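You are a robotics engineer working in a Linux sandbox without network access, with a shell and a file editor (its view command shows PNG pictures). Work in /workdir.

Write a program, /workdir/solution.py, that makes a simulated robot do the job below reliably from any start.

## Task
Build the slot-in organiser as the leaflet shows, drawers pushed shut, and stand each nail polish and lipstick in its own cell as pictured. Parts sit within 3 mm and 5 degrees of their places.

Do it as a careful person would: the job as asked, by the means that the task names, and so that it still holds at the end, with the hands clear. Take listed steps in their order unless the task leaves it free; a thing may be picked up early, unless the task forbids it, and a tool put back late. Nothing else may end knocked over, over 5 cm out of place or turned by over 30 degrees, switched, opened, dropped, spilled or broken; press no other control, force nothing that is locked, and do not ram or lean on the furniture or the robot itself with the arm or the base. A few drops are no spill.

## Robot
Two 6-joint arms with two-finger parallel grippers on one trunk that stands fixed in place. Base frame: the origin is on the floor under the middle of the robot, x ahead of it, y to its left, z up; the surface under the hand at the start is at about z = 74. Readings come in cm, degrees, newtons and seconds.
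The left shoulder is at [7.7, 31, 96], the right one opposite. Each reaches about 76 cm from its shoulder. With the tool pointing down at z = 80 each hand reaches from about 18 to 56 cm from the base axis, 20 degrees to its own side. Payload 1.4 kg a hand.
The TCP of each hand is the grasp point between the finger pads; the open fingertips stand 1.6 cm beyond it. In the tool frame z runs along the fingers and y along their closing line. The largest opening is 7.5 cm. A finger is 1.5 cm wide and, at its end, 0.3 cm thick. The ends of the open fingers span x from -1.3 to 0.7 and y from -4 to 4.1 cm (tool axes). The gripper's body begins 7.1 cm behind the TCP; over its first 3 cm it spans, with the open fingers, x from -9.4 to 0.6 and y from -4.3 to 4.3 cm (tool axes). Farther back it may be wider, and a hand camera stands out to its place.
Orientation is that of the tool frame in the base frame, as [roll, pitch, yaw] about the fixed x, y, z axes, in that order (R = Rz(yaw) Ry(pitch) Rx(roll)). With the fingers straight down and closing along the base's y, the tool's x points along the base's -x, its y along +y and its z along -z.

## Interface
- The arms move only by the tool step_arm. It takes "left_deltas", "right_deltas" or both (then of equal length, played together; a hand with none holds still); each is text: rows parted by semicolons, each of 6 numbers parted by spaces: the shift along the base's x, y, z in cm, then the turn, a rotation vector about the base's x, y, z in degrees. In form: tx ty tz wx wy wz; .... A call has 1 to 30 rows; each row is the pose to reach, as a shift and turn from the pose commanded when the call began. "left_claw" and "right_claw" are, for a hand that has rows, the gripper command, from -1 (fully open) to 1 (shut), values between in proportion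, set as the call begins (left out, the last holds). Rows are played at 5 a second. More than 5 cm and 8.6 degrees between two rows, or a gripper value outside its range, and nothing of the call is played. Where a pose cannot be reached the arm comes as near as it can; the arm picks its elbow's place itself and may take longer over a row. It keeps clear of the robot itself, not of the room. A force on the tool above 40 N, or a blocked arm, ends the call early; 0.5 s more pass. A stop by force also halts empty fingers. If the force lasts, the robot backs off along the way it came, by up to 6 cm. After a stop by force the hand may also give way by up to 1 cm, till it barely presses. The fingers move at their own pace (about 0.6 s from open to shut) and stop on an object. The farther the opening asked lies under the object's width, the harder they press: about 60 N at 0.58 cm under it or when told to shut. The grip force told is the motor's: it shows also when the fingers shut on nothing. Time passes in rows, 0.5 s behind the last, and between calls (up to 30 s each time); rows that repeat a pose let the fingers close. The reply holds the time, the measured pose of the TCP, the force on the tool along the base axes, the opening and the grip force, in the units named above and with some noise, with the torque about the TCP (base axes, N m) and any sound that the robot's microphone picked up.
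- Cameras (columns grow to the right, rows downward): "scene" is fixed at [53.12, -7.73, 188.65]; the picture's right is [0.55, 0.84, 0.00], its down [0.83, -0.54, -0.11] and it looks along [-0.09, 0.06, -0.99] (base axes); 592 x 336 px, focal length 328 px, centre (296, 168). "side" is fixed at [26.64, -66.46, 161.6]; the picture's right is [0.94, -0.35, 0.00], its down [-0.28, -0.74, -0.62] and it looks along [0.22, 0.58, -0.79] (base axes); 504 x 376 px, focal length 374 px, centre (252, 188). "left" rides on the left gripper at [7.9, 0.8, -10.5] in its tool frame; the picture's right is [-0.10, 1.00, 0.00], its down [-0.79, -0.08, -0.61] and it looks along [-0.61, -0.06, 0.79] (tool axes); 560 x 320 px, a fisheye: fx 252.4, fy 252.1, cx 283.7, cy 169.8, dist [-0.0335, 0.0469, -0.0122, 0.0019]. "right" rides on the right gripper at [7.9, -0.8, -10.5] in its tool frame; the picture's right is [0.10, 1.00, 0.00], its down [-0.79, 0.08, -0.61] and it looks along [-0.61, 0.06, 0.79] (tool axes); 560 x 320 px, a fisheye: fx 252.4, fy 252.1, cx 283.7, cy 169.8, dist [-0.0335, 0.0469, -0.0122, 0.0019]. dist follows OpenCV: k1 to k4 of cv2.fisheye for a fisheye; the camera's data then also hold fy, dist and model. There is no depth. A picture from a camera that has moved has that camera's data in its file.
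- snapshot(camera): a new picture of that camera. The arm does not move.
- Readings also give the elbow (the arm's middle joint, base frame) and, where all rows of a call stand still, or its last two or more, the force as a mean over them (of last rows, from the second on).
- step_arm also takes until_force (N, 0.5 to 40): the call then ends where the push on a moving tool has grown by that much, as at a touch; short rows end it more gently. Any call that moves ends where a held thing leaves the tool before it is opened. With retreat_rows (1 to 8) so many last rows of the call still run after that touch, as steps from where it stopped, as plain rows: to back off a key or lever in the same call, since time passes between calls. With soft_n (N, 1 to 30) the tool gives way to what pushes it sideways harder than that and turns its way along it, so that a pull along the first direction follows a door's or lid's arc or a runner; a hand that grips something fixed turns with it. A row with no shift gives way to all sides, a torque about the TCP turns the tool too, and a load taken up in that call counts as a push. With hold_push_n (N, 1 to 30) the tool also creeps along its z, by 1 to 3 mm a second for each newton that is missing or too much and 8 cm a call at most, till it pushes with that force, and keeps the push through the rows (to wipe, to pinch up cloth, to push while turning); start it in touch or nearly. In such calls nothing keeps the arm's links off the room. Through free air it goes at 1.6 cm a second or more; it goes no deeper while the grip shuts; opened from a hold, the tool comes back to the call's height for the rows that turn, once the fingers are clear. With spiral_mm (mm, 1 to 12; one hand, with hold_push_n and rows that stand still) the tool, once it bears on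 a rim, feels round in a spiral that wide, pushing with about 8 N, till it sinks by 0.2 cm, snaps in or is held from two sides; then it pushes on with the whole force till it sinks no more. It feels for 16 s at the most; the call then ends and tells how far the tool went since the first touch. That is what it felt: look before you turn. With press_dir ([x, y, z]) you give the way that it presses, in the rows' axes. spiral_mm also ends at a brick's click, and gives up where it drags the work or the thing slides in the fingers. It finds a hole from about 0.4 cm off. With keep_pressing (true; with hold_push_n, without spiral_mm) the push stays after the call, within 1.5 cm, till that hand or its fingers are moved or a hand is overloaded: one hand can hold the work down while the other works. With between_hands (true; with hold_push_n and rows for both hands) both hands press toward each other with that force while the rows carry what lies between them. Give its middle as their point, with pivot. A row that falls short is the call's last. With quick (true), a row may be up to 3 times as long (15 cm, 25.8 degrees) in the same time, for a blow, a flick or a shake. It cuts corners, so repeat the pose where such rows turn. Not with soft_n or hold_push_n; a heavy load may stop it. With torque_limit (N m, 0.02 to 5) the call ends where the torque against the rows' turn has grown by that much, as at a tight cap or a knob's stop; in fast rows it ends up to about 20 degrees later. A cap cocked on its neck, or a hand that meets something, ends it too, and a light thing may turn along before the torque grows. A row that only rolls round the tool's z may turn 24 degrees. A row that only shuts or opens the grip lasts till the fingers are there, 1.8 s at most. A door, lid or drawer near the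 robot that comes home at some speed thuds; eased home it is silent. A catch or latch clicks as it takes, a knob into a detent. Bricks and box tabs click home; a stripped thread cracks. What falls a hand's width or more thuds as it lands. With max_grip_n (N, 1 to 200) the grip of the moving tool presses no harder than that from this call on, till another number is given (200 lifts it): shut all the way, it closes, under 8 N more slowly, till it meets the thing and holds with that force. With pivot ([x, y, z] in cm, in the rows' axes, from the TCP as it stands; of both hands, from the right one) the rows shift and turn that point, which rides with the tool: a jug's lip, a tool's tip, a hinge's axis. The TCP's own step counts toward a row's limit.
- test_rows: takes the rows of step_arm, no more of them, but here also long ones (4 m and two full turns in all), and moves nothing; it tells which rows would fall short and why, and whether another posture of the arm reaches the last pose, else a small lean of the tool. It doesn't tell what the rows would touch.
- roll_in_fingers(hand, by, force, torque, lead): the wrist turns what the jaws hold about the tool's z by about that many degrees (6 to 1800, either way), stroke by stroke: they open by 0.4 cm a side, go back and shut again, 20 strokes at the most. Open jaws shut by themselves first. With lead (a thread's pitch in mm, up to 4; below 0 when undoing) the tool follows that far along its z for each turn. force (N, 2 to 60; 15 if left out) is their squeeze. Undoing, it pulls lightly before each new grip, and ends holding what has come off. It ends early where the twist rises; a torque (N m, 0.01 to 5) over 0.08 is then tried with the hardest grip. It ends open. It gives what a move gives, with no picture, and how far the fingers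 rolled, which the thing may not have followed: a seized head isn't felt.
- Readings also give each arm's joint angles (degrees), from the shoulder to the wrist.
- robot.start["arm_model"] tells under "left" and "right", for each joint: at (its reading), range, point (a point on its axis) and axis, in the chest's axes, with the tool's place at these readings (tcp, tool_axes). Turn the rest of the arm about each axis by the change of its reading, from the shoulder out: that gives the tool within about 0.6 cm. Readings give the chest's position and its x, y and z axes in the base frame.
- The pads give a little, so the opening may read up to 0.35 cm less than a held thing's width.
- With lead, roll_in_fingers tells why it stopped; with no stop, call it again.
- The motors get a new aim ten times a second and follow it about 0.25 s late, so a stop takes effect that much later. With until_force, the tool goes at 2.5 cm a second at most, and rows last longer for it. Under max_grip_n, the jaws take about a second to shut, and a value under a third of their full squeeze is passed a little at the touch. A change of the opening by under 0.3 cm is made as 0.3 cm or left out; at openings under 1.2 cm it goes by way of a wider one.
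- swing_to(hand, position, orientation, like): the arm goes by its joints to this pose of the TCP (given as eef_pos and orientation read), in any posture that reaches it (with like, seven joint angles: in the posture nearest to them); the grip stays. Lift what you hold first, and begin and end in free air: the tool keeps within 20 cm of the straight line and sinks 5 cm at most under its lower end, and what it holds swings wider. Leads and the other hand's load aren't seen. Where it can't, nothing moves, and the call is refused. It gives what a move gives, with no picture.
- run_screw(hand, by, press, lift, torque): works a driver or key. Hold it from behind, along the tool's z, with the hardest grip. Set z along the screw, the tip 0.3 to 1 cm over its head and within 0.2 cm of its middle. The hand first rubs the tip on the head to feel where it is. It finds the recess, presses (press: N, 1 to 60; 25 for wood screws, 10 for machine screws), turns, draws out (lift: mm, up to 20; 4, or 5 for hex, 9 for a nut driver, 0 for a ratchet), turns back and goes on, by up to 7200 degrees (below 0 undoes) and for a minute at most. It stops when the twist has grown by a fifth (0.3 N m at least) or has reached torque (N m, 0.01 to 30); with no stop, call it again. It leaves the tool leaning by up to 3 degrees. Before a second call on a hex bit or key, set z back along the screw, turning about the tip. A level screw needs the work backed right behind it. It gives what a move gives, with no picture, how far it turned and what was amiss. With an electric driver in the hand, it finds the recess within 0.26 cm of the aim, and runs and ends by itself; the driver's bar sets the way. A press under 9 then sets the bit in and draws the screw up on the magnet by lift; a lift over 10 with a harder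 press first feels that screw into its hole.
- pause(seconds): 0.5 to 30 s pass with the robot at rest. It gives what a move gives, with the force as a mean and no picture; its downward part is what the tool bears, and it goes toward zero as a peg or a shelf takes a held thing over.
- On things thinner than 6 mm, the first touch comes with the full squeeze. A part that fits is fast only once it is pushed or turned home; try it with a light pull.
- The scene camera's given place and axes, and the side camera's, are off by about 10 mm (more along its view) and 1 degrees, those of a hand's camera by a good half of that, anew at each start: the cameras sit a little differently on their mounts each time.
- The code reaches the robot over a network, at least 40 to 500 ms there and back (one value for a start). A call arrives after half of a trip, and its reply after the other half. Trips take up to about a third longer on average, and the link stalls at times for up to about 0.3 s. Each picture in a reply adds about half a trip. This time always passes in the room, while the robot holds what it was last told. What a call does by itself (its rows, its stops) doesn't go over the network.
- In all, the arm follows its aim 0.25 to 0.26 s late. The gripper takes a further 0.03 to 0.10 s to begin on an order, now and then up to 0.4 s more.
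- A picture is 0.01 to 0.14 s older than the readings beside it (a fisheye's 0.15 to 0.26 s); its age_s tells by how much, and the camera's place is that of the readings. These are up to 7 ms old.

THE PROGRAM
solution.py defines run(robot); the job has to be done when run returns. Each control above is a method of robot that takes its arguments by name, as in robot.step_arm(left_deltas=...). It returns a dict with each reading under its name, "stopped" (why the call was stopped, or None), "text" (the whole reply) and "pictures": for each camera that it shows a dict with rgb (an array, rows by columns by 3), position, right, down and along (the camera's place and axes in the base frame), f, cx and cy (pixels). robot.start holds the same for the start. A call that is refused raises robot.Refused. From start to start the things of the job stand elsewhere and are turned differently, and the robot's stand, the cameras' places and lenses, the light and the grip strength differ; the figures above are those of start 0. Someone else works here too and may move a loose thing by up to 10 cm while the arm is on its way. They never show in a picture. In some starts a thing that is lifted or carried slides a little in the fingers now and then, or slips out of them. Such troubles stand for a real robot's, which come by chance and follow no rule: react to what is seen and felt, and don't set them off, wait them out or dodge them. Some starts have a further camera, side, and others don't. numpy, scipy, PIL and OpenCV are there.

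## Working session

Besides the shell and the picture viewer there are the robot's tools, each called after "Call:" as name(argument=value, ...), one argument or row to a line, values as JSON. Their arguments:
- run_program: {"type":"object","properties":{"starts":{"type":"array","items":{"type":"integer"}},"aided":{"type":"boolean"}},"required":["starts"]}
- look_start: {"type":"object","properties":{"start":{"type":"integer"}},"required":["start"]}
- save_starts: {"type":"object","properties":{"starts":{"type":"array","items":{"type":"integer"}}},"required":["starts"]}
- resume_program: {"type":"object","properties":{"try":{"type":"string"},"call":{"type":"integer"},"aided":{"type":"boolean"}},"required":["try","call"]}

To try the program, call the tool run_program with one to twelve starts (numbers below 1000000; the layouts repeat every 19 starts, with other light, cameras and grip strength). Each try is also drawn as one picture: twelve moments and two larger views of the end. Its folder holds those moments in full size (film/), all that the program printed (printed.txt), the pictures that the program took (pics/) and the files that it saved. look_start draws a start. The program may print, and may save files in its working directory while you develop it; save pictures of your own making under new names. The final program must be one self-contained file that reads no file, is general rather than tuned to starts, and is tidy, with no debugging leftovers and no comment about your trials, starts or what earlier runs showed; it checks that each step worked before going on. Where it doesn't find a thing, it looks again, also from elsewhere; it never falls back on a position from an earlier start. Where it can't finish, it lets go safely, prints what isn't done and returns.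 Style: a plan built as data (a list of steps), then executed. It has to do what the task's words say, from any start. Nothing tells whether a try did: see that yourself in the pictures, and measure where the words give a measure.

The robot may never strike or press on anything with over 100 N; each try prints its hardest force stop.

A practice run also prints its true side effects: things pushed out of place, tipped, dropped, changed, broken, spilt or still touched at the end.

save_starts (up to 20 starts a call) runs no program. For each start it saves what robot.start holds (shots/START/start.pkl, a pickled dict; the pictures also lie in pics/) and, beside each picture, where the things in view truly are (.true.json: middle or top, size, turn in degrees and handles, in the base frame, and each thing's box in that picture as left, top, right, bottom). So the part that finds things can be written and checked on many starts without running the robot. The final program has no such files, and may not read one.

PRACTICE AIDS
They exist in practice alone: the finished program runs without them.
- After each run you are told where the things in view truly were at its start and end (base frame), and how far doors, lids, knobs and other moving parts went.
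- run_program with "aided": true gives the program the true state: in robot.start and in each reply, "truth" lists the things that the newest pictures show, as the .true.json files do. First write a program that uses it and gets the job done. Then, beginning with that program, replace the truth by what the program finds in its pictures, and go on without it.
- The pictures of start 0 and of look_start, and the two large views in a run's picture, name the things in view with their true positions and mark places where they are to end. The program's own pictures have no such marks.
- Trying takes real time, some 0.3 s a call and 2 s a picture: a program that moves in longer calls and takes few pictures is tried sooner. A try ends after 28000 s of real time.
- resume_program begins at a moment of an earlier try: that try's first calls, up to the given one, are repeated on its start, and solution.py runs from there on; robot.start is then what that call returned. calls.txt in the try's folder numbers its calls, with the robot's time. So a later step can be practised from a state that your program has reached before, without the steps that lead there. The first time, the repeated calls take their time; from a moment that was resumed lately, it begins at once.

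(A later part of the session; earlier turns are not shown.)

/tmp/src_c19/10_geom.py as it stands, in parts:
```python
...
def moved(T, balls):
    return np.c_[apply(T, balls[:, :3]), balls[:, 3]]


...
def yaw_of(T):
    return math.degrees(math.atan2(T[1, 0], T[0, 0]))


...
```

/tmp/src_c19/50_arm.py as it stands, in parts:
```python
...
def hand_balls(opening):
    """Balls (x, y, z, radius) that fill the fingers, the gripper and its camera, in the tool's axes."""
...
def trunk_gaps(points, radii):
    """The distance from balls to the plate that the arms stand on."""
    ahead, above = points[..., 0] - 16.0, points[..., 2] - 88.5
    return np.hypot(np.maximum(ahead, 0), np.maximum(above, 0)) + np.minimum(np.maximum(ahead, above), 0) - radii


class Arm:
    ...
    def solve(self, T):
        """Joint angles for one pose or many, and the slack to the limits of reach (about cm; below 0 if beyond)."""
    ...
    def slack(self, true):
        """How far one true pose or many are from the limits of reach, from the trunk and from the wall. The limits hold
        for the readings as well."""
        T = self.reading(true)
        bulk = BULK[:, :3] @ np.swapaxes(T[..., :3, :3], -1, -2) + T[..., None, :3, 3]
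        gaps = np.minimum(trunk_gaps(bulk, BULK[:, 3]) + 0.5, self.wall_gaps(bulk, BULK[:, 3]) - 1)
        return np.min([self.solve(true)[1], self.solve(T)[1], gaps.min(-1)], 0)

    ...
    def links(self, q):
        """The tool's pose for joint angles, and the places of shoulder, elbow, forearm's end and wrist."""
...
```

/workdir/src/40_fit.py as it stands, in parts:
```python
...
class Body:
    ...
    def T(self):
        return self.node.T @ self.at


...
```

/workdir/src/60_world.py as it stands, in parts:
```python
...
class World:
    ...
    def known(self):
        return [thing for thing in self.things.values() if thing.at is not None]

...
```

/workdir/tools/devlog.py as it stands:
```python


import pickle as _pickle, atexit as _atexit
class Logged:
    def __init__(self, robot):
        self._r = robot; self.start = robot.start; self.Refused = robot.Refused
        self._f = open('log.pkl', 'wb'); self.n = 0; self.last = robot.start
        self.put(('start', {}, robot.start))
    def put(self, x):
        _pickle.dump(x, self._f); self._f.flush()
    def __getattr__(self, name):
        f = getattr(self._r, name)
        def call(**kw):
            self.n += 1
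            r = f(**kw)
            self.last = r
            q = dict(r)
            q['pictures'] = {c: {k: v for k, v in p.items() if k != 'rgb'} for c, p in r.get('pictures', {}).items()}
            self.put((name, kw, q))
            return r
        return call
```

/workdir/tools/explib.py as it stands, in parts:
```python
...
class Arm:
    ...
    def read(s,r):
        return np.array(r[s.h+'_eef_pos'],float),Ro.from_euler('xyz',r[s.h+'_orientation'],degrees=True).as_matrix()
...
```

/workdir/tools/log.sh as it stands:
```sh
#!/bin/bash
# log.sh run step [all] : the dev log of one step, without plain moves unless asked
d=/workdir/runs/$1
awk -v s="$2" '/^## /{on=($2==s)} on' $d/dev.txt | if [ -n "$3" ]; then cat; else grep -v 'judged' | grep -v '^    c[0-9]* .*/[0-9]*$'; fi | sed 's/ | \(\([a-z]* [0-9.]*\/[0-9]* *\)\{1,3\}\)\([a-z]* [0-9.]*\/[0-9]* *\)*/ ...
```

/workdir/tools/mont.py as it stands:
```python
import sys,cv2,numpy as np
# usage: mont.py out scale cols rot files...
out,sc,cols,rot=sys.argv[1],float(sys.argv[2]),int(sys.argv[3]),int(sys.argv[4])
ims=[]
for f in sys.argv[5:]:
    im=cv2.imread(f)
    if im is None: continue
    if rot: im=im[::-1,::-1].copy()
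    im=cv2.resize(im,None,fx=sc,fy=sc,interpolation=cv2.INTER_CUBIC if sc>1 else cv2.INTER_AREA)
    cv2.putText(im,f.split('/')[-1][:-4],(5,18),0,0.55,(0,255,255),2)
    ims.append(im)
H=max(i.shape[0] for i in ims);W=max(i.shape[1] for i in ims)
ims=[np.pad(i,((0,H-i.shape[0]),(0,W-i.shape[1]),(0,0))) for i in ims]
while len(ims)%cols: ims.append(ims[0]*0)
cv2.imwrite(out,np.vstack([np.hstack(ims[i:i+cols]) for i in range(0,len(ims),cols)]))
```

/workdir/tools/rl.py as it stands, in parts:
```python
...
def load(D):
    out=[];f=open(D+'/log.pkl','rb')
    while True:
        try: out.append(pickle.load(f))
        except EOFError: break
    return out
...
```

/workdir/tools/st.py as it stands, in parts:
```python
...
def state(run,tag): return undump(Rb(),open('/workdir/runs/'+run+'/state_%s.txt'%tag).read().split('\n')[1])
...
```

```bash
cd /workdir; python3 - <<'E'
import pickle
L=pickle.load(open('runs/050_start117/log.pkl','rb'))
print(type(L),len(L))
x=L[376] if isinstance(L,list) else None
print(type(x), (x.keys() if isinstance(x,dict) else [type(y) for y in x]))
E
grep -rn "would meet" runs/0[34]*/dev.txt runs/050*/dev.txt | cut -c1-260 | grep -v 050_start117 | head -20; cat src/72_motion.py
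```

```text
<class 'tuple'> 3
runs/044_start79/dev.txt:612:    c378 t833 r n30 at[26.8 -23.8 90.1] off[0.00 0.00 0.00 0.0 0.0 0.0] F[-0 -0 0] w7.40/0 right hand out of reach, approached as far as the arm can: row 14 (row 14: the arm would meet the robot's body
runs/046_start98/dev.txt:510:    c372 t787 r n30 at[26.7 -24.0 89.8] off[0.00 0.00 0.00 0.0 0.0 0.0] F[-0 -1 -1] w7.40/0 right hand out of reach, approached as far as the arm can: row 14 (row 14: the arm would meet the robot's body
runs/046_start98/dev.txt:517:    c376 t792 r n20 at[26.6 -24.1 91.6] off[0.00 0.00 0.00 0.0 0.0 0.0] F[0 -0 -1] w7.40/0 right hand out of reach, approached as far as the arm can: row 3 (row 3: the arm would meet the robot's body; 


# ----------------------------------------------------------------------------------------------
# Ways through the room, and places to look from
# ----------------------------------------------------------------------------------------------

LIFTS = sorted(itertools.product((0, 4, 8, 13, 19), repeat=2), key=sum)
ARMS_APART, CLEARANCE = 7.5, 3.0
ASTRAY = np.array([(2.3 * math.cos(angle), 2.3 * math.sin(angle), 0, 0) for angle in np.arange(8) * math.pi / 4])
AIMS = np.array([turn(z=bearing) @ turn(y=tilt) @ turn(z=roll) @ DOWN for bearing in range(0, 360, 20)
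                 for tilt in (10, 25, 40, 55, 70, 82) for roll in range(0, 360, 30)])


class NoWay(Failed):
    """A move that was not begun, for want of a clear way."""


def by_joints(arm, waypoints):
    """True poses, a few degrees of the joints apart, through some waypoints."""
    joints = [np.clip(arm.solve(arm.reading(T))[0], *LIMITS.T) for T in waypoints]
    poses = []
    for a, b in zip(joints, joints[1:]):
        count = math.ceil(np.abs((b - a) / (3, 3, 3, 5, 5, 8)).max() - 1e-3)
        poses += [arm.true(arm.links(q)[0]) for q in np.linspace(a, b, count + 1)[1:]]
    return poses or [waypoints[-1]]


def between_arms(world, arm, poses):
    """The gap to the other arm at each pose."""
    other = world.other(arm)
    balls = other.laden(other.T)
    return np.array([gaps_to_balls(arm.laden(T), balls).min() for T in poses])


def detours(arm, start, goal):
    """Waypoints to try between two poses: lifts first, then the tucked posture, then ways round at random."""
    def beside(T, way):
        return arm.within_reach(pose(way) @ T) if np.any(way) else T

    for up, down in LIFTS:
        yield [beside(start, up * UP), beside(goal, down * UP)]
    tucked = np.r_[arm.solve(arm.aim)[0][0] / 2 + arm.solve(goal)[0][0] / 2, REST[1:]]
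    for lift in (0, 5, 12):
        yield [beside(start, lift * UP), arm.true(arm.links(tucked)[0]), beside(goal, lift * UP)]
    for first, second in np.random.default_rng(0).normal(5 * UP, 7, (50, 2, 3)):
        yield [beside(start, first), beside(goal, second * (0.5, 0.5, 1))]


def route(world, arm, goal, alone):
    """The lowest way to a pose that keeps well clear of everything, or else the clearest; None if all touch."""
    def gaps(poses):
        gap = world.gaps(np.vstack([arm.laden(T) for T in poses])).reshape(len(poses), -1).min(1)
        return gap if alone else np.minimum(gap, between_arms(world, arm, poses) - ARMS_APART + CLEARANCE)

    start, best = arm.true(arm.aim), (-np.inf, None)
    ends = gaps([start, goal])
    for count, way in enumerate(detours(arm, start, goal)):
        if best[0] > 0 or best[1] and count > len(LIFTS) + 2:
            break
        poses = by_joints(arm, [start, *way, goal])
        gone = cdist([T[:3, 3] for T in poses], [start[:3, 3], goal[:3, 3]])
        gap, wanted = gaps(poses), np.minimum(CLEARANCE, (ends + 0.3 * gone).min(1)) - 0.25
        if (gap > np.minimum(0.4, wanted)).all() and (gap - wanted).min() > best[0]:
            best = ((gap - wanted).min(), poses)
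    return best[1]


def travel(world, arm, goal):
    """Takes a hand to a pose by a clear way; an empty other hand makes room."""
    other = world.other(arm)
    poses = route(world, arm, goal, alone=not other.holds and not resting(other))
    if not poses:
        raise NoWay(f"no clear way for the {arm.name} hand")
    make_room(world, arm, poses)
    arm.trim *= 0.5
    world.glide(arm, poses, 3.0, 7.0, learning=0)


def approach(world, arm, T):
    """Takes a hand towards a pose. After a long way without a look it stops as far above it as it takes to be off
    sideways without touching anything."""
    def safe(stage):
        return world.gaps_to_things((arm.laden(stage) + ASTRAY[:, None]).reshape(-1, 4)).min() > 0.3

    stages = [arm.within_reach(shift(z=lift) @ T) for lift in (0, 2, 4, 6, 8, 10)]
    far = apart(arm.true(arm.seen_at), T)
    stages = filter(safe, stages) if far[0] > 10 or far[1] > 25 else iter(stages)
    travel(world, arm, next(stages, arm.within_reach(T)))


def resting(arm):
    return np.abs(arm.joints - REST).max() < 5


def rest(world, arm):
    if not resting(arm):
        poses = route(world, arm, arm.true(arm.links(REST)[0]), alone=False)
        if not poses:
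            raise NoWay(f"no clear way back for the {arm.name} hand")
        world.move(arm, poses, 3.0, 7.0, rest=2)


def make_room(world, arm, poses):
    """Sends the other hand to its rest if it is close to where this one is going to work."""
    if not world.other(arm).holds and between_arms(world, arm, poses).min() < ARMS_APART + 1:
        rest(world, world.other(arm))


def vantages(world, arm, points, far=24.0, height=50.0, across=None, spare=()):
    """Poses, with their costs, from which a hand's camera sees points from about this far and this many degrees
    above, if it can along a level direction, and that leave room for the other hand at some spare poses."""
    target, other, hand = points.mean(0), world.other(arm), hand_balls(OPEN)
    poses = np.vstack([pose(target) @ AIMS @ shift(0.45 * d - 7.9, 0, 10.5 - 0.89 * d)
                       for d in far + np.array([-3, 2, 8, 15])])
    sight, joints = target - (poses @ arm.mount)[:, :3, 3], arm.solve(poses)[0]
    distance = np.linalg.norm(sight, axis=1)
    costs = strain(arm, poses) + np.abs(distance - far) / 6 + np.abs(joints[:, 5] - arm.joints[5]) / 200
    costs += ((np.arcsin(-sight[:, 2] / distance) / RAD - height) / 20) ** 2 + np.maximum(joints[:, 0] - 45, 0) / 10
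    if across is not None:
        costs += 2.5 * (1 - np.abs(unit(sight[:, :2]) @ unit(across[:2])))
    screens = [(thing.shape, thing.T) for thing in world.near(target, 10)]
    order, busy, found = np.argsort(costs)[:np.isfinite(costs).sum()], np.zeros((0, 4)), []
    if other.holds or len(spare):
        screens.append((Gripper(other.opening), other.T))
        busy = np.vstack([other.laden(T) for T in [other.T, *spare]])
        for ball in hand[hand[:, 3] > 2]:
            spots = np.c_[poses[order, :3, :3] @ ball[:3] + poses[order, :3, 3], np.full(len(order), ball[3])]
            order = order[gaps_to_balls(spots, busy) > ARMS_APART + 0.5]
    for k in order[:400][world.room(poses[order[:400]], hand) > 3]:
        if len(found) < 60 and not (len(busy) and gaps_to_balls(arm.balls(poses[k], OPEN), busy).min() < ARMS_APART + 0.5):
            eye = (poses[k] @ arm.mount)[:3, 3]
            hidden = np.any([shape.hides(apply(inv(T), eye), apply(inv(T), points)) for shape, T in screens], 0)
            found.append((costs[k] + 5 * np.mean(hidden), arm, poses[k]))
    return found


def look_from(world, arms, points, **wishes):
    """Takes the hand that does it best to a place from which it sees points."""
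    places, tried = [place for arm in arms for place in vantages(world, arm, points, **wishes)], []
    for _, arm, T in sorted(places, key=lambda place: place[0]):
        if len(tried) < 6 and all(apart(T, U)[0] > 6 for U in tried):
            tried.append(T)
            try:
                travel(world, arm, T)
            except (NoWay, Blocked):
                continue
            if not arm.holds:
                world.grip(arm, OPEN)
            return arm
    raise NoWay("there is no place to look from")Traceback (most recent call last):
  File "<stdin>", line 5, in <module>
TypeError: 'NoneType' object is not iterable
```

```bash
cd /workdir; cat tools/st.py; python3 - <<'E'
import pickle
L=pickle.load(open('runs/050_start117/log.pkl','rb'))
for x in L:
    print(type(x), len(x) if hasattr(x,'__len__') else '')
    if isinstance(x,list) and x: print(str(x[0])[:400])
E
sed -n 506,522p runs/046_start98/dev.txt | cut -c1-200;  sed -n 608,620p runs/044_start79/dev.txt | cut -c1-200
```

```text
"""helpers to load a dumped state"""
import sys,os,glob
sys.path.insert(0,'/workdir/tools'); os.makedirs('/tmp/st',exist_ok=True); os.chdir('/tmp/st')
for _f in sorted(glob.glob('/workdir/src/*.py'))+['/workdir/tools/devlog.py','/workdir/tools/devkit.py']: exec(compile(open(_f).read(),_f,'exec'))
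class Rb: n=0; last={}
def state(run,tag): return undump(Rb(),open('/workdir/runs/'+run+'/state_%s.txt'%tag).read().split('\n')[1])
from rl import load,picfiles,getpic
def pics(run,*ns):
    D='/workdir/runs/'+run; L=load(D); F=picfiles(D,L); out={}
    for n in ns: out[L[n][1]['camera']]=Picture(getpic(D,L,n,F))
    return out
def relook(w,run,ns,things):
    P=pics(run,*ns); d={}
    for cam,p in P.items():
        a=getattr(w,cam); p.balance(np.median(w.tints[cam],0)); a.read=p.T@inv(a.given_mount); d[a]=p
    return Sight(w,d,things)
def show(s): print(' '.join('%s%s'%(a.name[0],f(offset(a.T,s.nodes[a].T))) for a in s.views),'|',' '.join('%s %.2f/%d'%(short(x.name),*s.alone[x]) for x in s.things if s.alone[x][1]>3))
<class 'str'> 5
<class 'dict'> 0
<class 'dict'> 23
== 17 call 370 cpu 55
## 17 fit_in teal polish 0
  SEIZE right ways 0 cost 2.0 [0.0 0.0 5.8] tool tilt 15
    c371 t783 l n25 at[20.9 42.5 103.3] off[-0.04 -0.06 0.28 0.5 -0.1 0.1] F[0 -0 0] w1.60/0
    c372 t787 r n30 at[26.7 -24.0 89.8] off[0.00 0.00 0.00 0.0 0.0 0.0] F[-0 -1 -1] w7.40/0 right hand out of reach, approached as far as the arm can: row 14 (row 14: the arm would meet the robot's bo
FAILED the right arm could not go on
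== f17_0 call 372 cpu 55
## 17 fit_in teal polish 1
    c373 t789 r n8 at[26.5 -24.1 91.8] off[-0.18 -0.07 -0.03 0.1 1.2 -0.8] F[-1 -0 -1] w7.40/0
  L375 0.2s r[-0.08 0.16 -0.07 -0.6 -1.1 1.1] | teapol 0.91/46 dec 0.92/160 yelpol 1.00/46 londiv 0.76/13 rigsid 0.79/10
  SEIZE right ways 0 cost 2.0 [0.0 0.0 5.8] tool tilt 15
    c376 t792 r n20 at[26.6 -24.1 91.6] off[0.00 0.00 0.00 0.0 0.0 0.0] F[0 -0 -1] w7.40/0 right hand out of reach, approached as far as the arm can: row 3 (row 3: the arm would meet the robot's body;
FAILED the right arm could not go on
== f17_1 call 376 cpu 55
## 17 fit_in teal polish 2
    c377 t794 r n8 at[26.4 -24.0 93.4] off[-0.16 0.05 -0.19 0.2 0.6 -0.4] F[1 0 1] w7.40/0
  L379 0.2s r[-0.06 -0.00 0.03 0.1 -0.0 -0.0] | teapol 0.94/42 dec 0.92/166 yelpol 1.00/39 londiv 0.58/15 rigsid 0.66/9
== 17 call 376 cpu 69
## 17 fit_in teal polish 0
  SEIZE right ways 0 cost 2.2 [0.0 0.0 5.8] tool tilt 15
    c377 t829 l n24 at[20.9 42.4 103.3] off[0.01 -0.10 0.26 0.3 -0.2 -0.2] F[1 0 0] w1.59/0
    c378 t833 r n30 at[26.8 -23.8 90.1] off[0.00 0.00 0.00 0.0 0.0 0.0] F[-0 -0 0] w7.40/0 right hand out of reach, approached as far as the arm can: row 14 (row 14: the arm would meet the robot's bod
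FAILED the right arm could not go on
== f17_0 call 378 cpu 69
## 17 fit_in teal polish 1
    c379 t835 r n8 at[26.5 -23.8 91.9] off[-0.28 0.01 -0.12 0.2 0.8 -0.5] F[-0 0 -0] w7.40/0
  L381 0.3s r[-0.16 0.08 -0.02 -0.2 -0.5 0.7] | teapol 0.95/44 dec 0.95/158 yelpol 0.98/44 londiv 0.88/7 rigsid 0.75/9
     truth teapol err[0.17 -0.22 -0.04] yaw -0.0/18 tilt 0.1/0 dec err[0.04 -0.17 0.09] yaw -106.9/-107 tilt 0.5/0
  SEIZE right ways 0 cost 2.2 [0.0 0.0 5.8] tool tilt 15
    c382 t842 r n19 at[28.8 -25.5 87.9] off[-0.15 0.02 -0.17 -0.0 0.2 0.3] F[-1 -1 0] w7.40/0
```

```bash
cd /workdir; cat tools/rl.py; cat > /tmp/a.py <<'E'
exec(open('/workdir/tools/st.py').read())
np.set_printoptions(precision=1,suppress=True,linewidth=170)
D='/workdir/runs/050_start117'; L=load(D)
print(type(L), list(L)[:30] if isinstance(L,dict) else len(L))
w=state('050_start117','f18_0'); a=w.right
print(a.read, a.angles, a.solve(a.read))
hb=moved(a.read,hand_balls(7.5))
sh,el,en,wr=a.links(a.solve(a.read)[0])[1]
print('shoulder',sh,'elbow',el,'end',en,'wrist',wr)
print('trunk',trunk_gaps(hb,hb[:,3])[-23:], 'slack', a.slack(a.T))
print(hb[-23:])
E
python3 /tmp/a.py
```

```text
import pickle,cv2,json,numpy as np
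def load(D):
    out=[];f=open(D+'/log.pkl','rb')
    while True:
        try: out.append(pickle.load(f))
        except EOFError: break
    return out
def picdata(D,n,cam):
    d=json.load(open(f'{D}/pics/{n:03d}_{cam}.json')); d['rgb']=cv2.imread(f'{D}/pics/{n:03d}_{cam}.png')[:,:,::-1]
    return d
def plot(series,out,W=1500,h=170):
    ims=[]
    cols=[(200,0,0),(0,0,220),(0,150,0),(0,140,200),(150,0,150)]
    for name,ys in series:
        im=np.full((h,W,3),255,np.uint8); lo=min(np.nanmin(y) for y in ys); hi=max(np.nanmax(y) for y in ys)+1e-9
        if lo<0<hi: cv2.line(im,(0,int(h-8-(0-lo)/(hi-lo)*(h-16))),(W,int(h-8-(0-lo)/(hi-lo)*(h-16))),(200,200,200))
        for y,c in zip(ys,cols):
            pts=np.c_[np.linspace(60,W-10,len(y)),h-8-(np.array(y)-lo)/(hi-lo)*(h-16)].astype(np.int32)
            cv2.polylines(im,[pts],False,c,1,cv2.LINE_AA)
            for p in pts: cv2.circle(im,tuple(int(x) for x in p),2,c,-1)
        cv2.putText(im,'%.2f'%hi,(2,14),0,.45,(0,0,0));cv2.putText(im,'%.2f'%lo,(2,h-4),0,.45,(0,0,0));cv2.putText(im,name,(2,h//2),0,.5,(0,0,0)); im[-1]=0
        ims.append(im)
    cv2.imwrite(out,np.vstack(ims))
import glob,os
def picfiles(D,L=None):
    L=L or load(D)
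    fs=sorted((f for f in glob.glob(D+'/pics/*.png') if not os.path.basename(f).startswith('000_')),key=lambda f:int(os.path.basename(f).split('_')[0]))
    ns=[n for n,(name,kw,r) in enumerate(L) if name=='snapshot']
    return dict(zip(ns,fs[len(fs)-len(ns):] if len(fs)>=len(ns) else fs))
def getpic(D,L,n,files=None):
    files=files or picfiles(D,L)
    cam=L[n][1]['camera']; d=dict(L[n][2]['pictures'][cam]); d['rgb']=cv2.imread(files[n])[:,:,::-1]
    return d
def reading(L,n):
    while 'time_s' not in L[n][2]: n-=1
    return L[n][2]
<class 'list'> 670
[[ -0.8  -0.4   0.5  26.8]
 [ -0.3   0.9   0.2 -23.5]
 [ -0.5   0.   -0.9  89.8]
 [  0.    0.    0.    1. ]] [14.7, -30.4, 0.0, 148.3, 30.9, 85.2, -6.0] (array([ 14.7, -30.4, 148.4,  30.8,  85.2,  -5.9]), np.float64(5.329047361581297))
shoulder [  7.9 -29.5  96. ] elbow [ -5.  -32.9 118.8] end [ 18.7 -26.7 112.6] wrist [ 22.4 -25.7 106.2]
trunk [ 8.2 17.3 16.8 16.2 15.7 15.2 14.6 14.1 13.6 12.9 12.4 11.9 11.4 10.8 10.3  9.8  9.4 12.9 12.4  9.   7.4  3.7 14.3] slack 4.231972839010558
[[ 22.4 -20.   95.5   1.3]
 [ 30.2 -25.8 101.2   1.7]
 [ 29.4 -23.9 101.2   1.7]
 [ 28.6 -21.9 101.2   1.7]
 [ 27.8 -19.9 101.3   1.7]
 [ 28.4 -26.6 100.    1.7]
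 [ 27.6 -24.6 100.    1.7]
 [ 26.8 -22.6 100.    1.7]
 [ 26.  -20.6 100.1   1.7]
 [ 26.5 -27.3  98.7   1.7]
 [ 25.7 -25.4  98.8   1.7]
 [ 24.8 -23.3  98.8   1.7]
 [ 24.1 -21.4  98.8   1.7]
 [ 24.7 -28.   97.5   1.7]
 [ 23.9 -26.1  97.6   1.7]
 [ 23.  -24.1  97.6   1.7]
 [ 22.2 -22.1  97.6   1.7]
 [ 25.2 -26.1 102.3   3.6]
 [ 24.  -23.3 102.3   3.6]
 [ 19.3 -26.8  99.4   2.4]
 [ 16.7 -27.9  98.2   2.4]
 [ 14.6 -28.7  95.1   2.9]
 [ 22.4 -25.7 106.2   4.6]]
```

```bash
cd /workdir; cat runs/050_start121/printed.txt | tail -14; bash tools/log.sh 050_start121 4 | tail -12 | cut -c1-170; bash tools/log.sh 050_start121 5 | head -40| cut -c1-170; cat runs/050_start125/printed.txt | tail -12; bash tools/log.sh 050_start125 2 | head -40 | cut -c1-170
```

```text
F 4 c84 the base is not where it was
F 5 c109 there is no place for the organiser that the hands can reach
F 5 c111 there is no place for the organiser that the hands can reach
F 5 c113 there is no place for the organiser that the hands can reach
F 5 c117 there is no place for the organiser that the hands can reach
F 5 c117 there is no place for the organiser that the hands can reach
F 5 c117 there is no place for the organiser that the hands can reach
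F 5 c117 there is no place for the organiser that the hands can reach
F 5 c117 there is no place for the organiser that the hands can reach
GAVE UP 5 there is no place for the organiser that the hands can reach
  L96 0.3s r[0.06 -0.04 -0.01 0.1 -0.0 0.1] l[-0.00 0.00 -0.02 -0.0 -0.0 -0.0] | bacpan 0.91/158 bas 0.90/379 oralip 0.84/98 grip[0.00 -0.01 -0.01 -0.1 0.1 -0.0]
   stroke spot [-0.15 0.00 0.41] want [-0.45 0.30 0.70] rot [5.5 3.2 0.1] want [6.0 4.0 0.0]
   stroke spot [-0.23 -0.14 0.22] want [-0.45 -0.15 0.40] rot [5.7 3.4 -0.3] want [6.0 4.0 0.0]
   stroke spot [0.28 0.01 -0.06] want [-0.20 0.00 0.10] rot [0.0 2.9 -0.7] want [0.0 4.0 0.0]
   stroke spot [0.28 0.00 -0.06] want [0.10 0.00 0.00] rot [-0.2 2.4 -0.4] want [0.0 2.6 0.0]
   stroke spot [0.52 0.05 -0.22] want [0.10 0.00 0.00] rot [-0.1 -0.5 -0.5] want [0.0 0.0 0.0]
   stroke spot [0.37 -0.07 -0.23] want [0.00 0.00 0.00] rot [-0.2 -0.8 -0.2] want [0.0 0.0 0.0]
  L104 0.4s r[-0.18 -0.03 -0.03 -0.1 -0.4 -0.2] l[-0.01 -0.01 -0.02 -0.0 -0.1 0.0] | bacpan 0.93/97 bas 0.93/326 oralip 0.85/109 grip[0.02 0.01 0.00 0.1 -0.0 0.0]
   misfit 0.29 [0.00 -0.07 -0.07 0.1 0.5 -0.2]
  L109 0.4s r[0.03 0.16 0.13 -0.2 0.2 -0.1] l[0.00 -0.03 0.02 -0.1 -0.0 -0.0] | bacpan 0.91/136 bas 0.93/327 oralip 0.96/104 
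   misfit 0.16 [0.01 -0.03 -0.07 0.5 0.4 -0.2]
== 5 call 109 cpu 33
## 5 fit_in left side 0
FAILED there is no place for the organiser that the hands can reach
== f5_0 call 109 cpu 36
## 5 fit_in left side 1
  L110 0.1s l[0.00 -0.01 0.01 -0.0 -0.0 -0.0] | bacpan 0.95/104 bas 0.92/169 rigsid 1.00/11 
  L111 0.1s r[0.01 0.02 0.01 0.0 0.0 -0.1] | bacpan 0.81/32 oralip 0.96/78 bas 0.92/160 
FAILED there is no place for the organiser that the hands can reach
== f5_1 call 111 cpu 39
## 5 fit_in left side 2
  L112 0.1s l[0.01 -0.02 0.02 -0.0 0.0 0.0] | bacpan 0.93/104 bas 0.94/170 rigsid 0.97/11 
  L113 0.1s r[0.00 0.01 0.00 0.0 -0.0 -0.0] | bacpan 0.80/32 oralip 0.97/78 bas 0.91/160 
FAILED there is no place for the organiser that the hands can reach
== f5_2 call 113 cpu 42
## 5 fit_in left side 3
  L114 0.1s l[0.02 -0.00 0.02 -0.0 0.0 0.0] | bacpan 0.94/104 bas 0.89/170 rigsid 0.98/11 
  L116 0.1s r[0.01 -0.03 -0.03 0.0 0.0 0.0] | bacpan 0.81/31 oralip 0.96/79 bas 0.93/159 
FAILED there is no place for the organiser that the hands can reach
== f5_3 call 117 cpu 45
## 5 fit_in left side 4
FAILED there is no place for the organiser that the hands can reach
== f5_4 call 117 cpu 47
## 5 fit_in left side 5
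FAILED there is no place for the organiser that the hands can reach
== f5_5 call 117 cpu 50
## 5 fit_in left side 6
FAILED there is no place for the organiser that the hands can reach
== f5_6 call 117 cpu 52
## 5 fit_in left side 7
FAILED there is no place for the organiser that the hands can reach
== f5_7 call 117 cpu 55
## 5 fit_in left side 8
FAILED there is no place for the organiser that the hands can reach
== end call 117 cpu 58
F 2 c14 no free place for the first drawer
F 2 c16 no free place for the first drawer
F 2 c18 no free place for the first drawer
F 2 c22 no free place for the first drawer
F 2 c22 no free place for the first drawer
F 2 c22 no free place for the first drawer
F 2 c22 no free place for the first drawer
F 2 c22 no free place for the first drawer
GAVE UP 2 no free place for the first drawer
## 2 set_base base 0
FAILED no free place for the first drawer
== f2_0 call 14 cpu 22
## 2 set_base base 1
  L15 0.2s l[0.14 0.06 -0.02 -0.1 0.1 0.1] | oralip 1.00/32 redlip 1.00/13 pinlip 0.97/31 
  L16 0.3s r[0.05 0.08 -0.05 0.1 0.6 -0.1] | blupol 0.97/44 grepol 0.94/18 secdra 0.99/87 
FAILED no free place for the first drawer
== f2_1 call 16 cpu 28
## 2 set_base base 2
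  L17 0.2s l[-0.02 -0.01 0.02 -0.0 0.0 -0.0] | oralip 0.99/32 redlip 1.00/12 pinlip 0.98/32 
  L18 0.2s r[-0.02 -0.00 0.00 -0.0 0.1 -0.0] | blupol 0.97/44 grepol 0.97/18 secdra 0.99/87 
FAILED no free place for the first drawer
== f2_2 call 18 cpu 33
## 2 set_base base 3
  L19 0.2s l[-0.02 -0.02 0.02 -0.1 0.0 -0.0] | oralip 1.00/32 redlip 1.00/12 pinlip 1.00/32 
  L21 0.2s r[-0.00 -0.02 0.00 -0.0 0.1 0.0] | blupol 0.98/44 grepol 0.96/18 secdra 1.00/87 
FAILED no free place for the first drawer
== f2_3 call 22 cpu 38
## 2 set_base base 4
FAILED no free place for the first drawer
== f2_4 call 22 cpu 42
## 2 set_base base 5
FAILED no free place for the first drawer
== f2_5 call 22 cpu 46
## 2 set_base base 6
FAILED no free place for the first drawer
== f2_6 call 22 cpu 50
## 2 set_base base 7
FAILED no free place for the first drawer
== f2_7 call 22 cpu 55
## 2 set_base base 8
FAILED no free place for the first drawer
== end call 22 cpu 59
```

```bash
cd /workdir; cat src/82_handling.py
```

```text
# ----------------------------------------------------------------------------------------------
# Taking, dragging and setting down
# ----------------------------------------------------------------------------------------------

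LIFTED = [[shift(z=2), np.eye(4)]]


class Lost(Failed):
    """A thing is not where it was taken to be."""

    def __init__(self, thing):
        super().__init__(f"the {thing.name} is not where it was")
        self.thing = thing


def company(world, *things):
    """These things, what carries them, and their neighbours."""
    group = list(things) + world.near(things[-1].centre, 7)
    for thing in group:
        if isinstance(thing.on, Thing):
            group.append(thing.on)
    return list(dict.fromkeys(group))


def behold(world, arms, *things):
    """Looks at things and their neighbours; the things have to show."""
    sight = world.look(arms, company(world, *things)).adopt()
    for thing in reversed(things):
        if not sight.sure(thing, pieces=8):
            raise Lost(thing)
    return sight


def hover(world, arm, thing, at, then):
    """Brings a hand to a pose given in a thing's axes, by sight, as long as it can go on from there to another."""
    for _ in range(3):
        if arm.slack(thing.T @ np.array([at, then])).min() < 0:
            raise NoWay(f"the {thing.name} is just out of reach")
        world.glide(arm, [thing.T @ at])
        behold(world, [arm], thing)
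        if apart(arm.T, thing.T @ at)[0] < 0.6:
            break


def reach_for(world, arm, thing, ways, grip, up=UP, press=0.0, shut=0.0):
    """Brings the open fingers round a thing from one of its sides, to a grip, both given in its axes; presses them down
    with so many newtons and shuts them. Gives the hand's pose before they shut. The grip counts as missed till then."""
    top = (corners(thing.shape.hull) @ up).max()
    if thing.shape is RACK:
        top = TRAY_FLOOR + (3 if world["middle divider"].on is thing else RAIL)
    closing = unit(grip[:3, 1] - up * (grip[:3, 1] @ up))
    back = unit(closing * (grip[:3, 2] @ closing) - grip[:3, 2])
    depth = (top - apply(grip, TIP * UP) @ up + 0.5) / (back @ up) + 0.3
    thing.missed.append(grip)
    make_room(world, arm, [thing.T @ grip])
    approach(world, arm, shift(z=1.5) @ thing.T @ pose((depth + 2.5) * back) @ grip)
    thing.unsettle(STANDING)
    behold(world, [arm], thing)
    world.grip(arm, ways.opening)
    for aside in (0, 0.2, -0.2):
        hover(world, arm, thing, pose(depth * back + aside * closing) @ grip, grip)
        poses = [thing.T @ pose(far * back + aside * closing) @ grip for far in (depth - 0.6, 0)]
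        above = thing.T[:3, :3] @ up
        world.move(arm, poses, 0.6, push=-press * above, spot=TIP * UP)
        before = arm.T
        if (arm.read - arm.aim)[:3, 3] @ above < 0.45:
            world.grip(arm, shut)
            if -min(0.45, ways.width * 0.6) < arm.opening - ways.width < 0.35 + 0.8 * abs(grip[:3, 1] @ up):
                thing.missed.pop()
                return before
            world.grip(arm, ways.opening)
        world.move(arm, [pose(thing.T[:3, :3] @ back * depth) @ arm.T])
        thing.unsettle(STANDING)
        thing.spread = np.maximum(thing.spread, LEANING * (thing.on is world["rack"]))
    raise Failed(f"the fingers did not shut on the {thing.name}")


def seize(world, thing, hold):
    """Shuts a hand on a thing, which it then holds."""
    arm, ways = hold.arm, hold.ways
    grip, at = hold.take @ ways.taken[hold.index, hold.slant], ways.spots[hold.index]
    press = 1.5 * (thing.upset and ways is not GRASPS[thing.shape])
    before = reach_for(world, arm, thing, ways, grip, (hold.take @ at)[:3, 2], press)
    miss = offset(thing.T @ grip, before) * (1, 0, 1, 0, 1, 0)
    thing.put(arm, inv(ways.held[hold.index] @ step(miss)), IN_HAND, at, ways)
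    arm.holds = thing


def righted(world, arm):
    """A hand's pose at which the part that it holds leans no more than its rails allow, as far as there is room."""
    thing = arm.holds
    upright, most = flat(*thing.T[:3, 3], yaw_of(thing.T)), 1 - 4 / max(4, tilt_of(thing.T))
    poses = np.array([blend(thing.T, upright, share) for share in np.linspace(0, most, 7)]) @ inv(thing.at)
    room = world.room(poses, hand_balls(thing.ways.width))
    free = (arm.slack(shift(z=1.8) @ poses) > 0) & (room > min(0.8, room[0] - 0.1))
    return poses[np.cumprod(free[1:]).sum()]


def pick(world, thing, hold):
    """Takes a thing and draws it clear of what it stood on or in. One that sticks is left there."""
    arm, seated, stood = hold.arm, thing.rides_on(world["base"]), (thing.on, thing.at, thing.spread)
    seize(world, thing, hold)
    start = righted(world, arm) if stood[0] is world["rack"] else arm.T
    if seated:
        withdraw(world, arm)
    else:
        world.move(arm, [start, pose(0.9 * ((start @ thing.at @ thing.pivot)[:3, 2] + UP)) @ start], 0.5, 2.5)
    if (arm.aim - arm.read)[2, 3] > 0.7:
        world.move(arm, [start], 0.5)
        let_go(world, arm, *stood)
        thing.missed.append(hold.take @ hold.ways.taken[hold.index, hold.slant])
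        raise Failed(f"the {thing.name} sticks")


def slipped(arm):
    """Whether what a hand is taken to hold has left its fingers."""
    return arm.holds is not None and arm.opening < arm.holds.ways.width * 0.4


def seat_of(world, thing):
    parent, at = PLACES[thing.name]
    return world[parent].T @ at


def way_out(thing):
    return np.array([0, -1.0, 0]) if thing.shape is DRAWER else UP


def withdraw(world, arm):
    """Draws a held part straight out of its place, to where its strokes begin."""
    thing, seat = arm.holds, seat_of(world, arm.holds)
    back = np.abs(way_out(thing)) * (variants(thing.shape)[0][0].at - inv(seat) @ thing.T)[:3, 3]
    world.move(arm, [pose(seat[:3, :3] @ back) @ arm.T], 0.5)


def let_go(world, arm, on, at, spread):
    """Opens the fingers round what they hold, which now rests at a pose on something, and draws them back."""
    thing, ways, arm.holds = arm.holds, arm.holds.ways, None
    thing.put(on, at, spread)
    world.grip(arm, ways.width + 1.2)
    world.move(arm, [drawn_back(arm.T)], 0.8)


def drawn_back(T):
    return shift(z=0.7) @ T @ shift(z=-3.3)


def parking_spots(world, thing):
    """Free places for a part on the table or on the tray, the best first, with their costs. The spot at which it is held
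    faces up."""
    stance = resting_on(thing, pose(R=thing.pivot[:3, :3].T))
    outline = apply(stance, corners(thing.shape.hull))[:, :2]
    margin = 0.9 if tilt_of(stance) < 1 else 3.0
    low, high = outline.min(0) - margin, outline.max(0) + margin
    radius = min(2.5, (high - low).min() / 2)
    marks = [np.linspace(a + radius, b - radius, math.ceil((b - a - 2 * radius) / 4 - 1e-6) + 1) for a, b in zip(low, high)]
    feet = np.array([(x, y, 1, radius) for x, y in itertools.product(*marks)])
    yaws = [0] if isinstance(thing.shape, Round) and tilt_of(stance) < 1 else range(0, 360, 30)
    spots = np.array([flat(x, y, z, yaw) for x in range(26, 66, 2) for y in range(-70, 70, 2)
                      for z in [world.floor((x, y, TABLE))] for yaw in yaws])
    balls, tray = np.vstack([moved(T, feet) for T in spots]), world["tray"]
    gaps = [gaps_to_boxes(balls, other.T, other.shape.hull[None]) for other in world.known() + world.fixtures
            if other not in (thing, tray) and not other.held]
    kept = world.kept_free[world.kept_free[:, 2] - world.kept_free[:, 3] < TABLE + 9.5]
    gaps += [cKDTree(kept[kept[:, 3].round() == size, :2]).query(balls[:, :2])[0] - radius - max(1, size - 1)
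             for size in np.unique(kept[:, 3].round())] + [world.on_table(balls) - 3.5]
    inside = (tray.shape.hull[1, :2] - np.abs(apply(inv(tray.T), balls[:, :3])[:, :2])).min(1)
    gaps += [4 * (np.where(balls[:, 2] > TABLE + 1.25, inside, -inside) - radius)]
    gap = np.min(gaps, 0).reshape(len(spots), -1).min(1)
    spots, gap = spots[gap > 1], gap[gap > 1]
    costs = 6 / gap + 0.04 * np.linalg.norm(spots[:, :3, 3] - thing.centre, axis=1)
    best = np.argsort(costs)[:1500]
    return spots[best] @ stance, costs[best]


def onward(world, thing, spots):
    """The costs of carrying a part on from each of some places to where it belongs."""
    ways, goal = GRASPS[thing.shape], world.site @ place_on_base(thing.name)
    costs = [giving(arm, ways, spots, LIFTED).min(1) + giving(arm, ways, goal, stations(thing.shape)).min(0) + ways.costs
             for arm in world.arms]
    return np.minimum(np.min(costs, (0, 2)), 12 + 0.2 * np.linalg.norm(spots[:, :3, 3] - goal[:3, 3], axis=1))


def park(world, thing):
    """Sets a part down at a free place from which it can be taken to where it belongs."""
    if awkward(world, thing):
        take_up(world, thing)
    ways, (spots, costs) = thing.ways, parking_spots(world, thing)
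    costs += onward(world, thing, spots)
    if thing.held:
        poses = spots[:, None] @ ways.turns @ inv(thing.at)
        now = crowding(world, strain(thing.on, poses, 2), shift(z=0.35) @ poses, ways.width + 1.2, [thing])
        spots, costs = spots @ ways.turns[now.argmin(1)], costs + now.min(1)
    else:
        costs += np.min([giving(arm, ways, spots, LIFTED).min(1) + taking(arm, ways, thing.T).min((0, 2)) + ways.costs
                         for arm in world.arms], (0, 2))
    for T in spots[np.argsort(costs)[:min(8, np.isfinite(costs).sum())]]:
        hold = None if thing.held else choose(world, thing, T, LIFTED)
        if hold:
            pick(world, thing, hold)
        if thing.held:
            return set_down(world, thing.on, T @ hold.give if hold else T)
    raise Failed(f"no free place for the {thing.name}")


def set_down(world, arm, T):
    thing = arm.holds
    approach(world, arm, shift(z=2) @ T @ inv(thing.at))
    world.look([arm], company(world, thing)).adopt()
    world.move(arm, [shift(z=0.4) @ T @ inv(thing.at)], 0.6)
    world.move(arm, [T @ inv(thing.at)], 0.15, push=-1.5 * UP)
    world.relax(arm)
    thing.upset = tilt_of(T) > 1
    let_go(world, arm, None, levelled(thing.T, T, thing.middle), ROUGH / 2)
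    behold(world, [arm], thing)


def in_the_way(world, balls, margin=1.0):
    return [thing for thing in world.small() if gaps_to_boxes(balls, thing.T, thing.shape.hull[None]).min() < margin]


def clear(world, balls, but=()):
    """Parks the bottles and drawers that stand among some balls."""
    kept, world.kept_free = world.kept_free, np.vstack([world.kept_free, balls])
    try:
        for thing in in_the_way(world, balls):
            if thing not in but:
                park(world, thing)
    finally:
        world.kept_free = kept


def glide_path(start, goal, via=None, long_way=False):
    """Poses on the table from one to another: straight, or by a point at which all the turning is done."""
    angle = wrap(yaw_of(goal) - yaw_of(start))
    angle -= long_way * math.copysign(360, angle)
    marks = [np.r_[start[:2, 3], 0], np.r_[goal[:2, 3], angle]]
    if via is not None:
        marks[1:1] = [np.r_[via, 0], np.r_[via, angle]]
    rows = [marks[0]]
    for a, b in zip(marks, marks[1:]):
        rows += list(np.linspace(a, b, math.ceil(np.linalg.norm((b - a) / (2.5, 2.5, 12))) + 1)[1:])
    return np.array([flat(x, y, TABLE, yaw_of(start) + yaw) for x, y, yaw in rows])


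def drags(world, thing, path, crowded):
    """The cheapest series of grips that drag a thing along a path: their cost, and for each the arm, the grip and
    the poses."""
    ways, but = GRASPS[thing.shape], [thing, world["middle divider"]] + world.small()
    grips = ways.taken.reshape(-1, 4, 4)
    fixed = (ways.costs[:, None] + ways.slant_costs).ravel() + shyness(thing, grips)
    poses = path[:, None] @ grips
    costs = np.array([strain(arm, poses, 1.5) + fixed for arm in world.arms])
    if crowded:
        costs[costs > np.sort(costs, axis=2)[:, :, 150:151]] = np.inf
        costs = np.array([crowding(world, each, shift(z=0.9) @ poses, ways.opening, but) for each in costs])
    plans = {len(path) - 1: (0.0, [])}
    for first in reversed(range(len(path) - 1)):
        worst, plans[first] = np.maximum.accumulate(costs[:, first:], axis=1), (np.inf, [])
        for last in range(first + 1, len(path)):
            side, k = np.unravel_index(np.argmin(worst[:, last - first]), worst[:, 0].shape)
            cost = 3 + worst[side, last - first, k] + plans[last][0]
            if cost < plans[first][0]:
                plans[first] = (cost, [(world.arms[side], grips[k], path[first:last + 1])] + plans[last][1])
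    return plans[0]


def drag(world, thing, arm, grip, path, pull):
    """Pinches a lip or a rail of a thing and slides it along a path, pulling with so many newtons."""
    riders = [other for other in world.small() if world.floor(other.centre) > TABLE and thing.shape is RACK
              and (np.abs(apply(inv(thing.T), other.centre)[:2]) < thing.shape.hull[1, :2]).all()]
    swept = [moved(T, thing.balls) for T in path[1:]]
    hand = np.vstack([moved(T @ grip @ shift(z=-back), hand_balls(OPEN / 2)) for T in path for back in (0, 3)])
    first = len(hand) // len(path)
    clear(world, np.vstack(swept + [hand]), but=set(riders) - set(in_the_way(world, hand[:first], 0.5)))
    riders = [other for other in riders if other.T[2, 3] > TABLE + 0.25]
    press, shut = (3.5, GRASPS[RACK].width - 0.22) if thing.shape is RACK else (1.0, 0.0)
    reach_for(world, arm, thing, thing.ways, grip, UP, press, shut)
    before, held = thing.T, inv(arm.T) @ thing.T
    way = pull * unit(path[-1][:3, 3] - path[0][:3, 3])
    try:
        world.move(arm, [T @ inv(held) for T in path[1:]], 0.9, 3.5, push=way - press * UP, spot=TIP * UP)
    finally:
        now = arm.T @ held
        thing.put(None, flat(*now[:2, 3], TABLE, yaw_of(now)), ROUGH / 2)
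        for other in riders:
            other.put(None, thing.T @ inv(before) @ other.T, ROUGH / 2)
        world.relax(arm)
        world.grip(arm, thing.ways.opening)
        world.move(arm, [arm.within_reach(shift(z=1.5) @ arm.T @ shift(z=-4))])
    behold(world, [arm], thing)
```

```bash
cd /workdir; bash tools/log.sh 050_start121 4 | head -32 | cut -c1-170; cat > /tmp/a.py <<'E'
exec(open('/workdir/tools/st.py').read())
np.set_printoptions(precision=1,suppress=True,linewidth=170)
for run,tag in (('050_start121','4'),('050_start121','f5_0'),('050_start125','f2_0')):
    w=state(run,tag)
    print(run,tag,'site',w.site[:2,3],yaw_of(w.site),'rack_near',w.rack_near[:2,3],'home',w.rack_home[:2,3])
    for t in w.known()+w.fixtures:
        if t.on is None: print('  ',t.name,t.T[:3,3],round(yaw_of(t.T)))
E
python3 /tmp/a.py; python3 tools/mont.py v/m.png 1 2 0 runs/050_start121/film/*11*.png runs/050_start125/pics/000_scene.png; ls runs/050_start121/film
```

```text
## 4 fit_in back panel 0
  SEIZE right ways 0 cost 10.0 [-6.0 0.0 4.0] tool tilt 41
  L73 0.2s r[0.29 0.02 -0.03 0.7 -0.5 -0.4] | bacpan 0.94/77 rac 0.86/67 lefsid 0.75/16 
  L76 0.2s r[0.02 0.05 0.03 -0.1 0.1 -0.0] | bacpan 0.90/68 rac 0.73/71 lefsid 0.71/15 
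  L84 0.8s r[0.13 0.14 0.03 0.4 -0.3 -0.2] l[-0.14 0.22 0.25 -0.8 0.7 -1.2] | bacpan 0.82/157 bas 0.19/475 rac 0.77/54 grip[0.16 -0.01 -0.05 -0.1 0.4 -0.1]
  L84w 1.1s r[0.12 0.14 0.04 0.4 -0.2 -0.2] l[-0.36 0.29 0.22 -0.6 1.2 -1.7] | bacpan 0.82/156 bas 0.20/478 rac 0.77/54 grip[0.16 -0.01 -0.14 -0.2 1.0 -0.1]
FAILED the base is not where it was
== f4_0 call 84 cpu 30
## 4 fit_in back panel 1
  find base 0.82 [55.1 -17.0 74.0] yaw 51 tilt 0
  L86 0.1s l[0.12 -0.01 -0.01 -0.1 0.2 0.1] | bas 0.24/232
  L86w 0.2s l[0.73 0.09 -0.05 -0.8 1.2 0.9] | bas 0.25/233
  L86 0.1s l[0.07 -0.09 -0.10 -0.1 -0.1 0.1] | bas 0.87/95
  facing base -129 -0.15
  facing base 51 -0.18
  L90 0.4s r[-0.03 -0.03 -0.04 -0.1 0.2 0.2] l[0.11 0.09 0.26 -0.1 0.5 -0.3] | bacpan 0.89/181 bas 0.95/410 oralip 0.97/90 grip[-0.10 -0.00 -0.02 -0.0 0.3 0.0]
  L93 0.4s r[0.06 -0.10 -0.05 0.1 0.1 0.1] l[0.00 0.03 -0.01 0.0 -0.1 -0.0] | bacpan 0.91/160 bas 0.92/378 oralip 0.86/99 grip[-0.01 0.02 0.01 0.2 -0.1 0.0]
  L96 0.3s r[0.06 -0.04 -0.01 0.1 -0.0 0.1] l[-0.00 0.00 -0.02 -0.0 -0.0 -0.0] | bacpan 0.91/158 bas 0.90/379 oralip 0.84/98 grip[0.00 -0.01 -0.01 -0.1 0.1 -0.0]
   stroke spot [-0.15 0.00 0.41] want [-0.45 0.30 0.70] rot [5.5 3.2 0.1] want [6.0 4.0 0.0]
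   stroke spot [-0.23 -0.14 0.22] want [-0.45 -0.15 0.40] rot [5.7 3.4 -0.3] want [6.0 4.0 0.0]
   stroke spot [0.28 0.01 -0.06] want [-0.20 0.00 0.10] rot [0.0 2.9 -0.7] want [0.0 4.0 0.0]
   stroke spot [0.28 0.00 -0.06] want [0.10 0.00 0.00] rot [-0.2 2.4 -0.4] want [0.0 2.6 0.0]
   stroke spot [0.52 0.05 -0.22] want [0.10 0.00 0.00] rot [-0.1 -0.5 -0.5] want [0.0 0.0 0.0]
   stroke spot [0.37 -0.07 -0.23] want [0.00 0.00 0.00] rot [-0.2 -0.8 -0.2] want [0.0 0.0 0.0]
  L104 0.4s r[-0.18 -0.03 -0.03 -0.1 -0.4 -0.2] l[-0.01 -0.01 -0.02 -0.0 -0.1 0.0] | bacpan 0.93/97 bas 0.93/326 oralip 0.85/109 grip[0.02 0.01 0.00 0.1 -0.0 0.0]
   misfit 0.29 [0.00 -0.07 -0.07 0.1 0.5 -0.2]
  L109 0.4s r[0.03 0.16 0.13 -0.2 0.2 -0.1] l[0.00 -0.03 0.02 -0.1 -0.0 -0.0] | bacpan 0.91/136 bas 0.93/327 oralip 0.96/104 
   misfit 0.16 [0.01 -0.03 -0.07 0.5 0.4 -0.2]
== 5 call 109 cpu 33
050_start121 4 site [ 47.3 -12.4] -134.2912885245669 rack_near [41.5 16.8] home [56.4 16.4]
   rack [42.  16.6 74. ] -92
   tray [ 56.9 -48.7  74. ] 88
   deck [ 66.2 -49.   74.5] -92
   base [ 47.4 -12.6  74. ] -134
   first drawer [ 53.4 -54.8  74.5] -92
   second drawer [ 53.6 -42.5  74.5] -92
   teal polish [ 44.2 -53.5  74.5] 0
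   yellow polish [ 59.6 -31.8  74. ] 0
   blue polish [ 39.4 -45.3  74. ] 0
   green polish [ 46.3 -45.6  74.5] 0
   red lipstick [38.  26.9 74.5] 0
   pink lipstick [32.5 22.2 74.5] 0
   purple lipstick [46.3 32.  74. ] 0
   orange lipstick [ 49.9 -30.   74. ] 30
   fixture [-0.  -1.4 74. ] 0
   fixture [-0.  -1.4 74. ] 0
050_start121 f5_0 site [ 47.3 -12.4] -134.2912885245669 rack_near [41.5 16.8] home [56.4 16.4]
   rack [42.  16.8 74. ] -93
   tray [ 56.9 -48.6  74. ] 88
   deck [ 66.2 -48.9  74.5] -92
   base [ 55.1 -16.8  74. ] -128
   first drawer [ 53.4 -54.8  74.5] -92
   second drawer [ 53.6 -42.5  74.5] -92
   teal polish [ 44.2 -53.5  74.5] 0
   yellow polish [ 59.6 -31.8  74. ] 0
   blue polish [ 39.4 -45.3  74. ] 0
   green polish [ 46.3 -45.6  74.5] 0
   red lipstick [38.  26.9 74.5] 0
   pink lipstick [32.5 22.2 74.5] 0
   purple lipstick [46.3 32.  74. ] 0
   orange lipstick [ 49.9 -30.1  74. ] 30
   fixture [-0.  -1.4 74. ] 0
   fixture [-0.  -1.4 74. ] 0
050_start125 f2_0 site [ 42. -16.] -135.0 rack_near [32.2 10.8] home [47.2 10.8]
   rack [47.2 10.8 74. ] -90
   tray [ 47.3 -50.   74. ] 78
   deck [ 56.3 -51.9  74.5] -102
   base [ 51.9 -20.   74. ] -94
   first drawer [ 33.5 -23.2  74. ] 30
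   second drawer [ 42.4 -56.1  74.5] 85
   teal polish [ 41.9 -66.2  74. ] 0
   yellow polish [ 36.8 -38.9  74.5] 0
   blue polish [ 41.  -47.1  74.5] 0
   green polish [ 34.8 -46.8  74.5] 0
   red lipstick [35.7 22.9 74.5] 0
   pink lipstick [40.6  2.9 74.5] 0
   purple lipstick [33.7 -3.1 74. ] 0
   orange lipstick [38.7 12.2 74.5] 0
   fixture [-2.8  0.9 74. ] 0
   fixture [-2.8  0.9 74. ] 0
00_0s.png
01_13s.png
02_30s.png
03_53s.png
04_69s.png
05_92s.png
06_112s.png
07_137s.png
08_163s.png
09_185s.png
10_224s.png
11_256s.png
```

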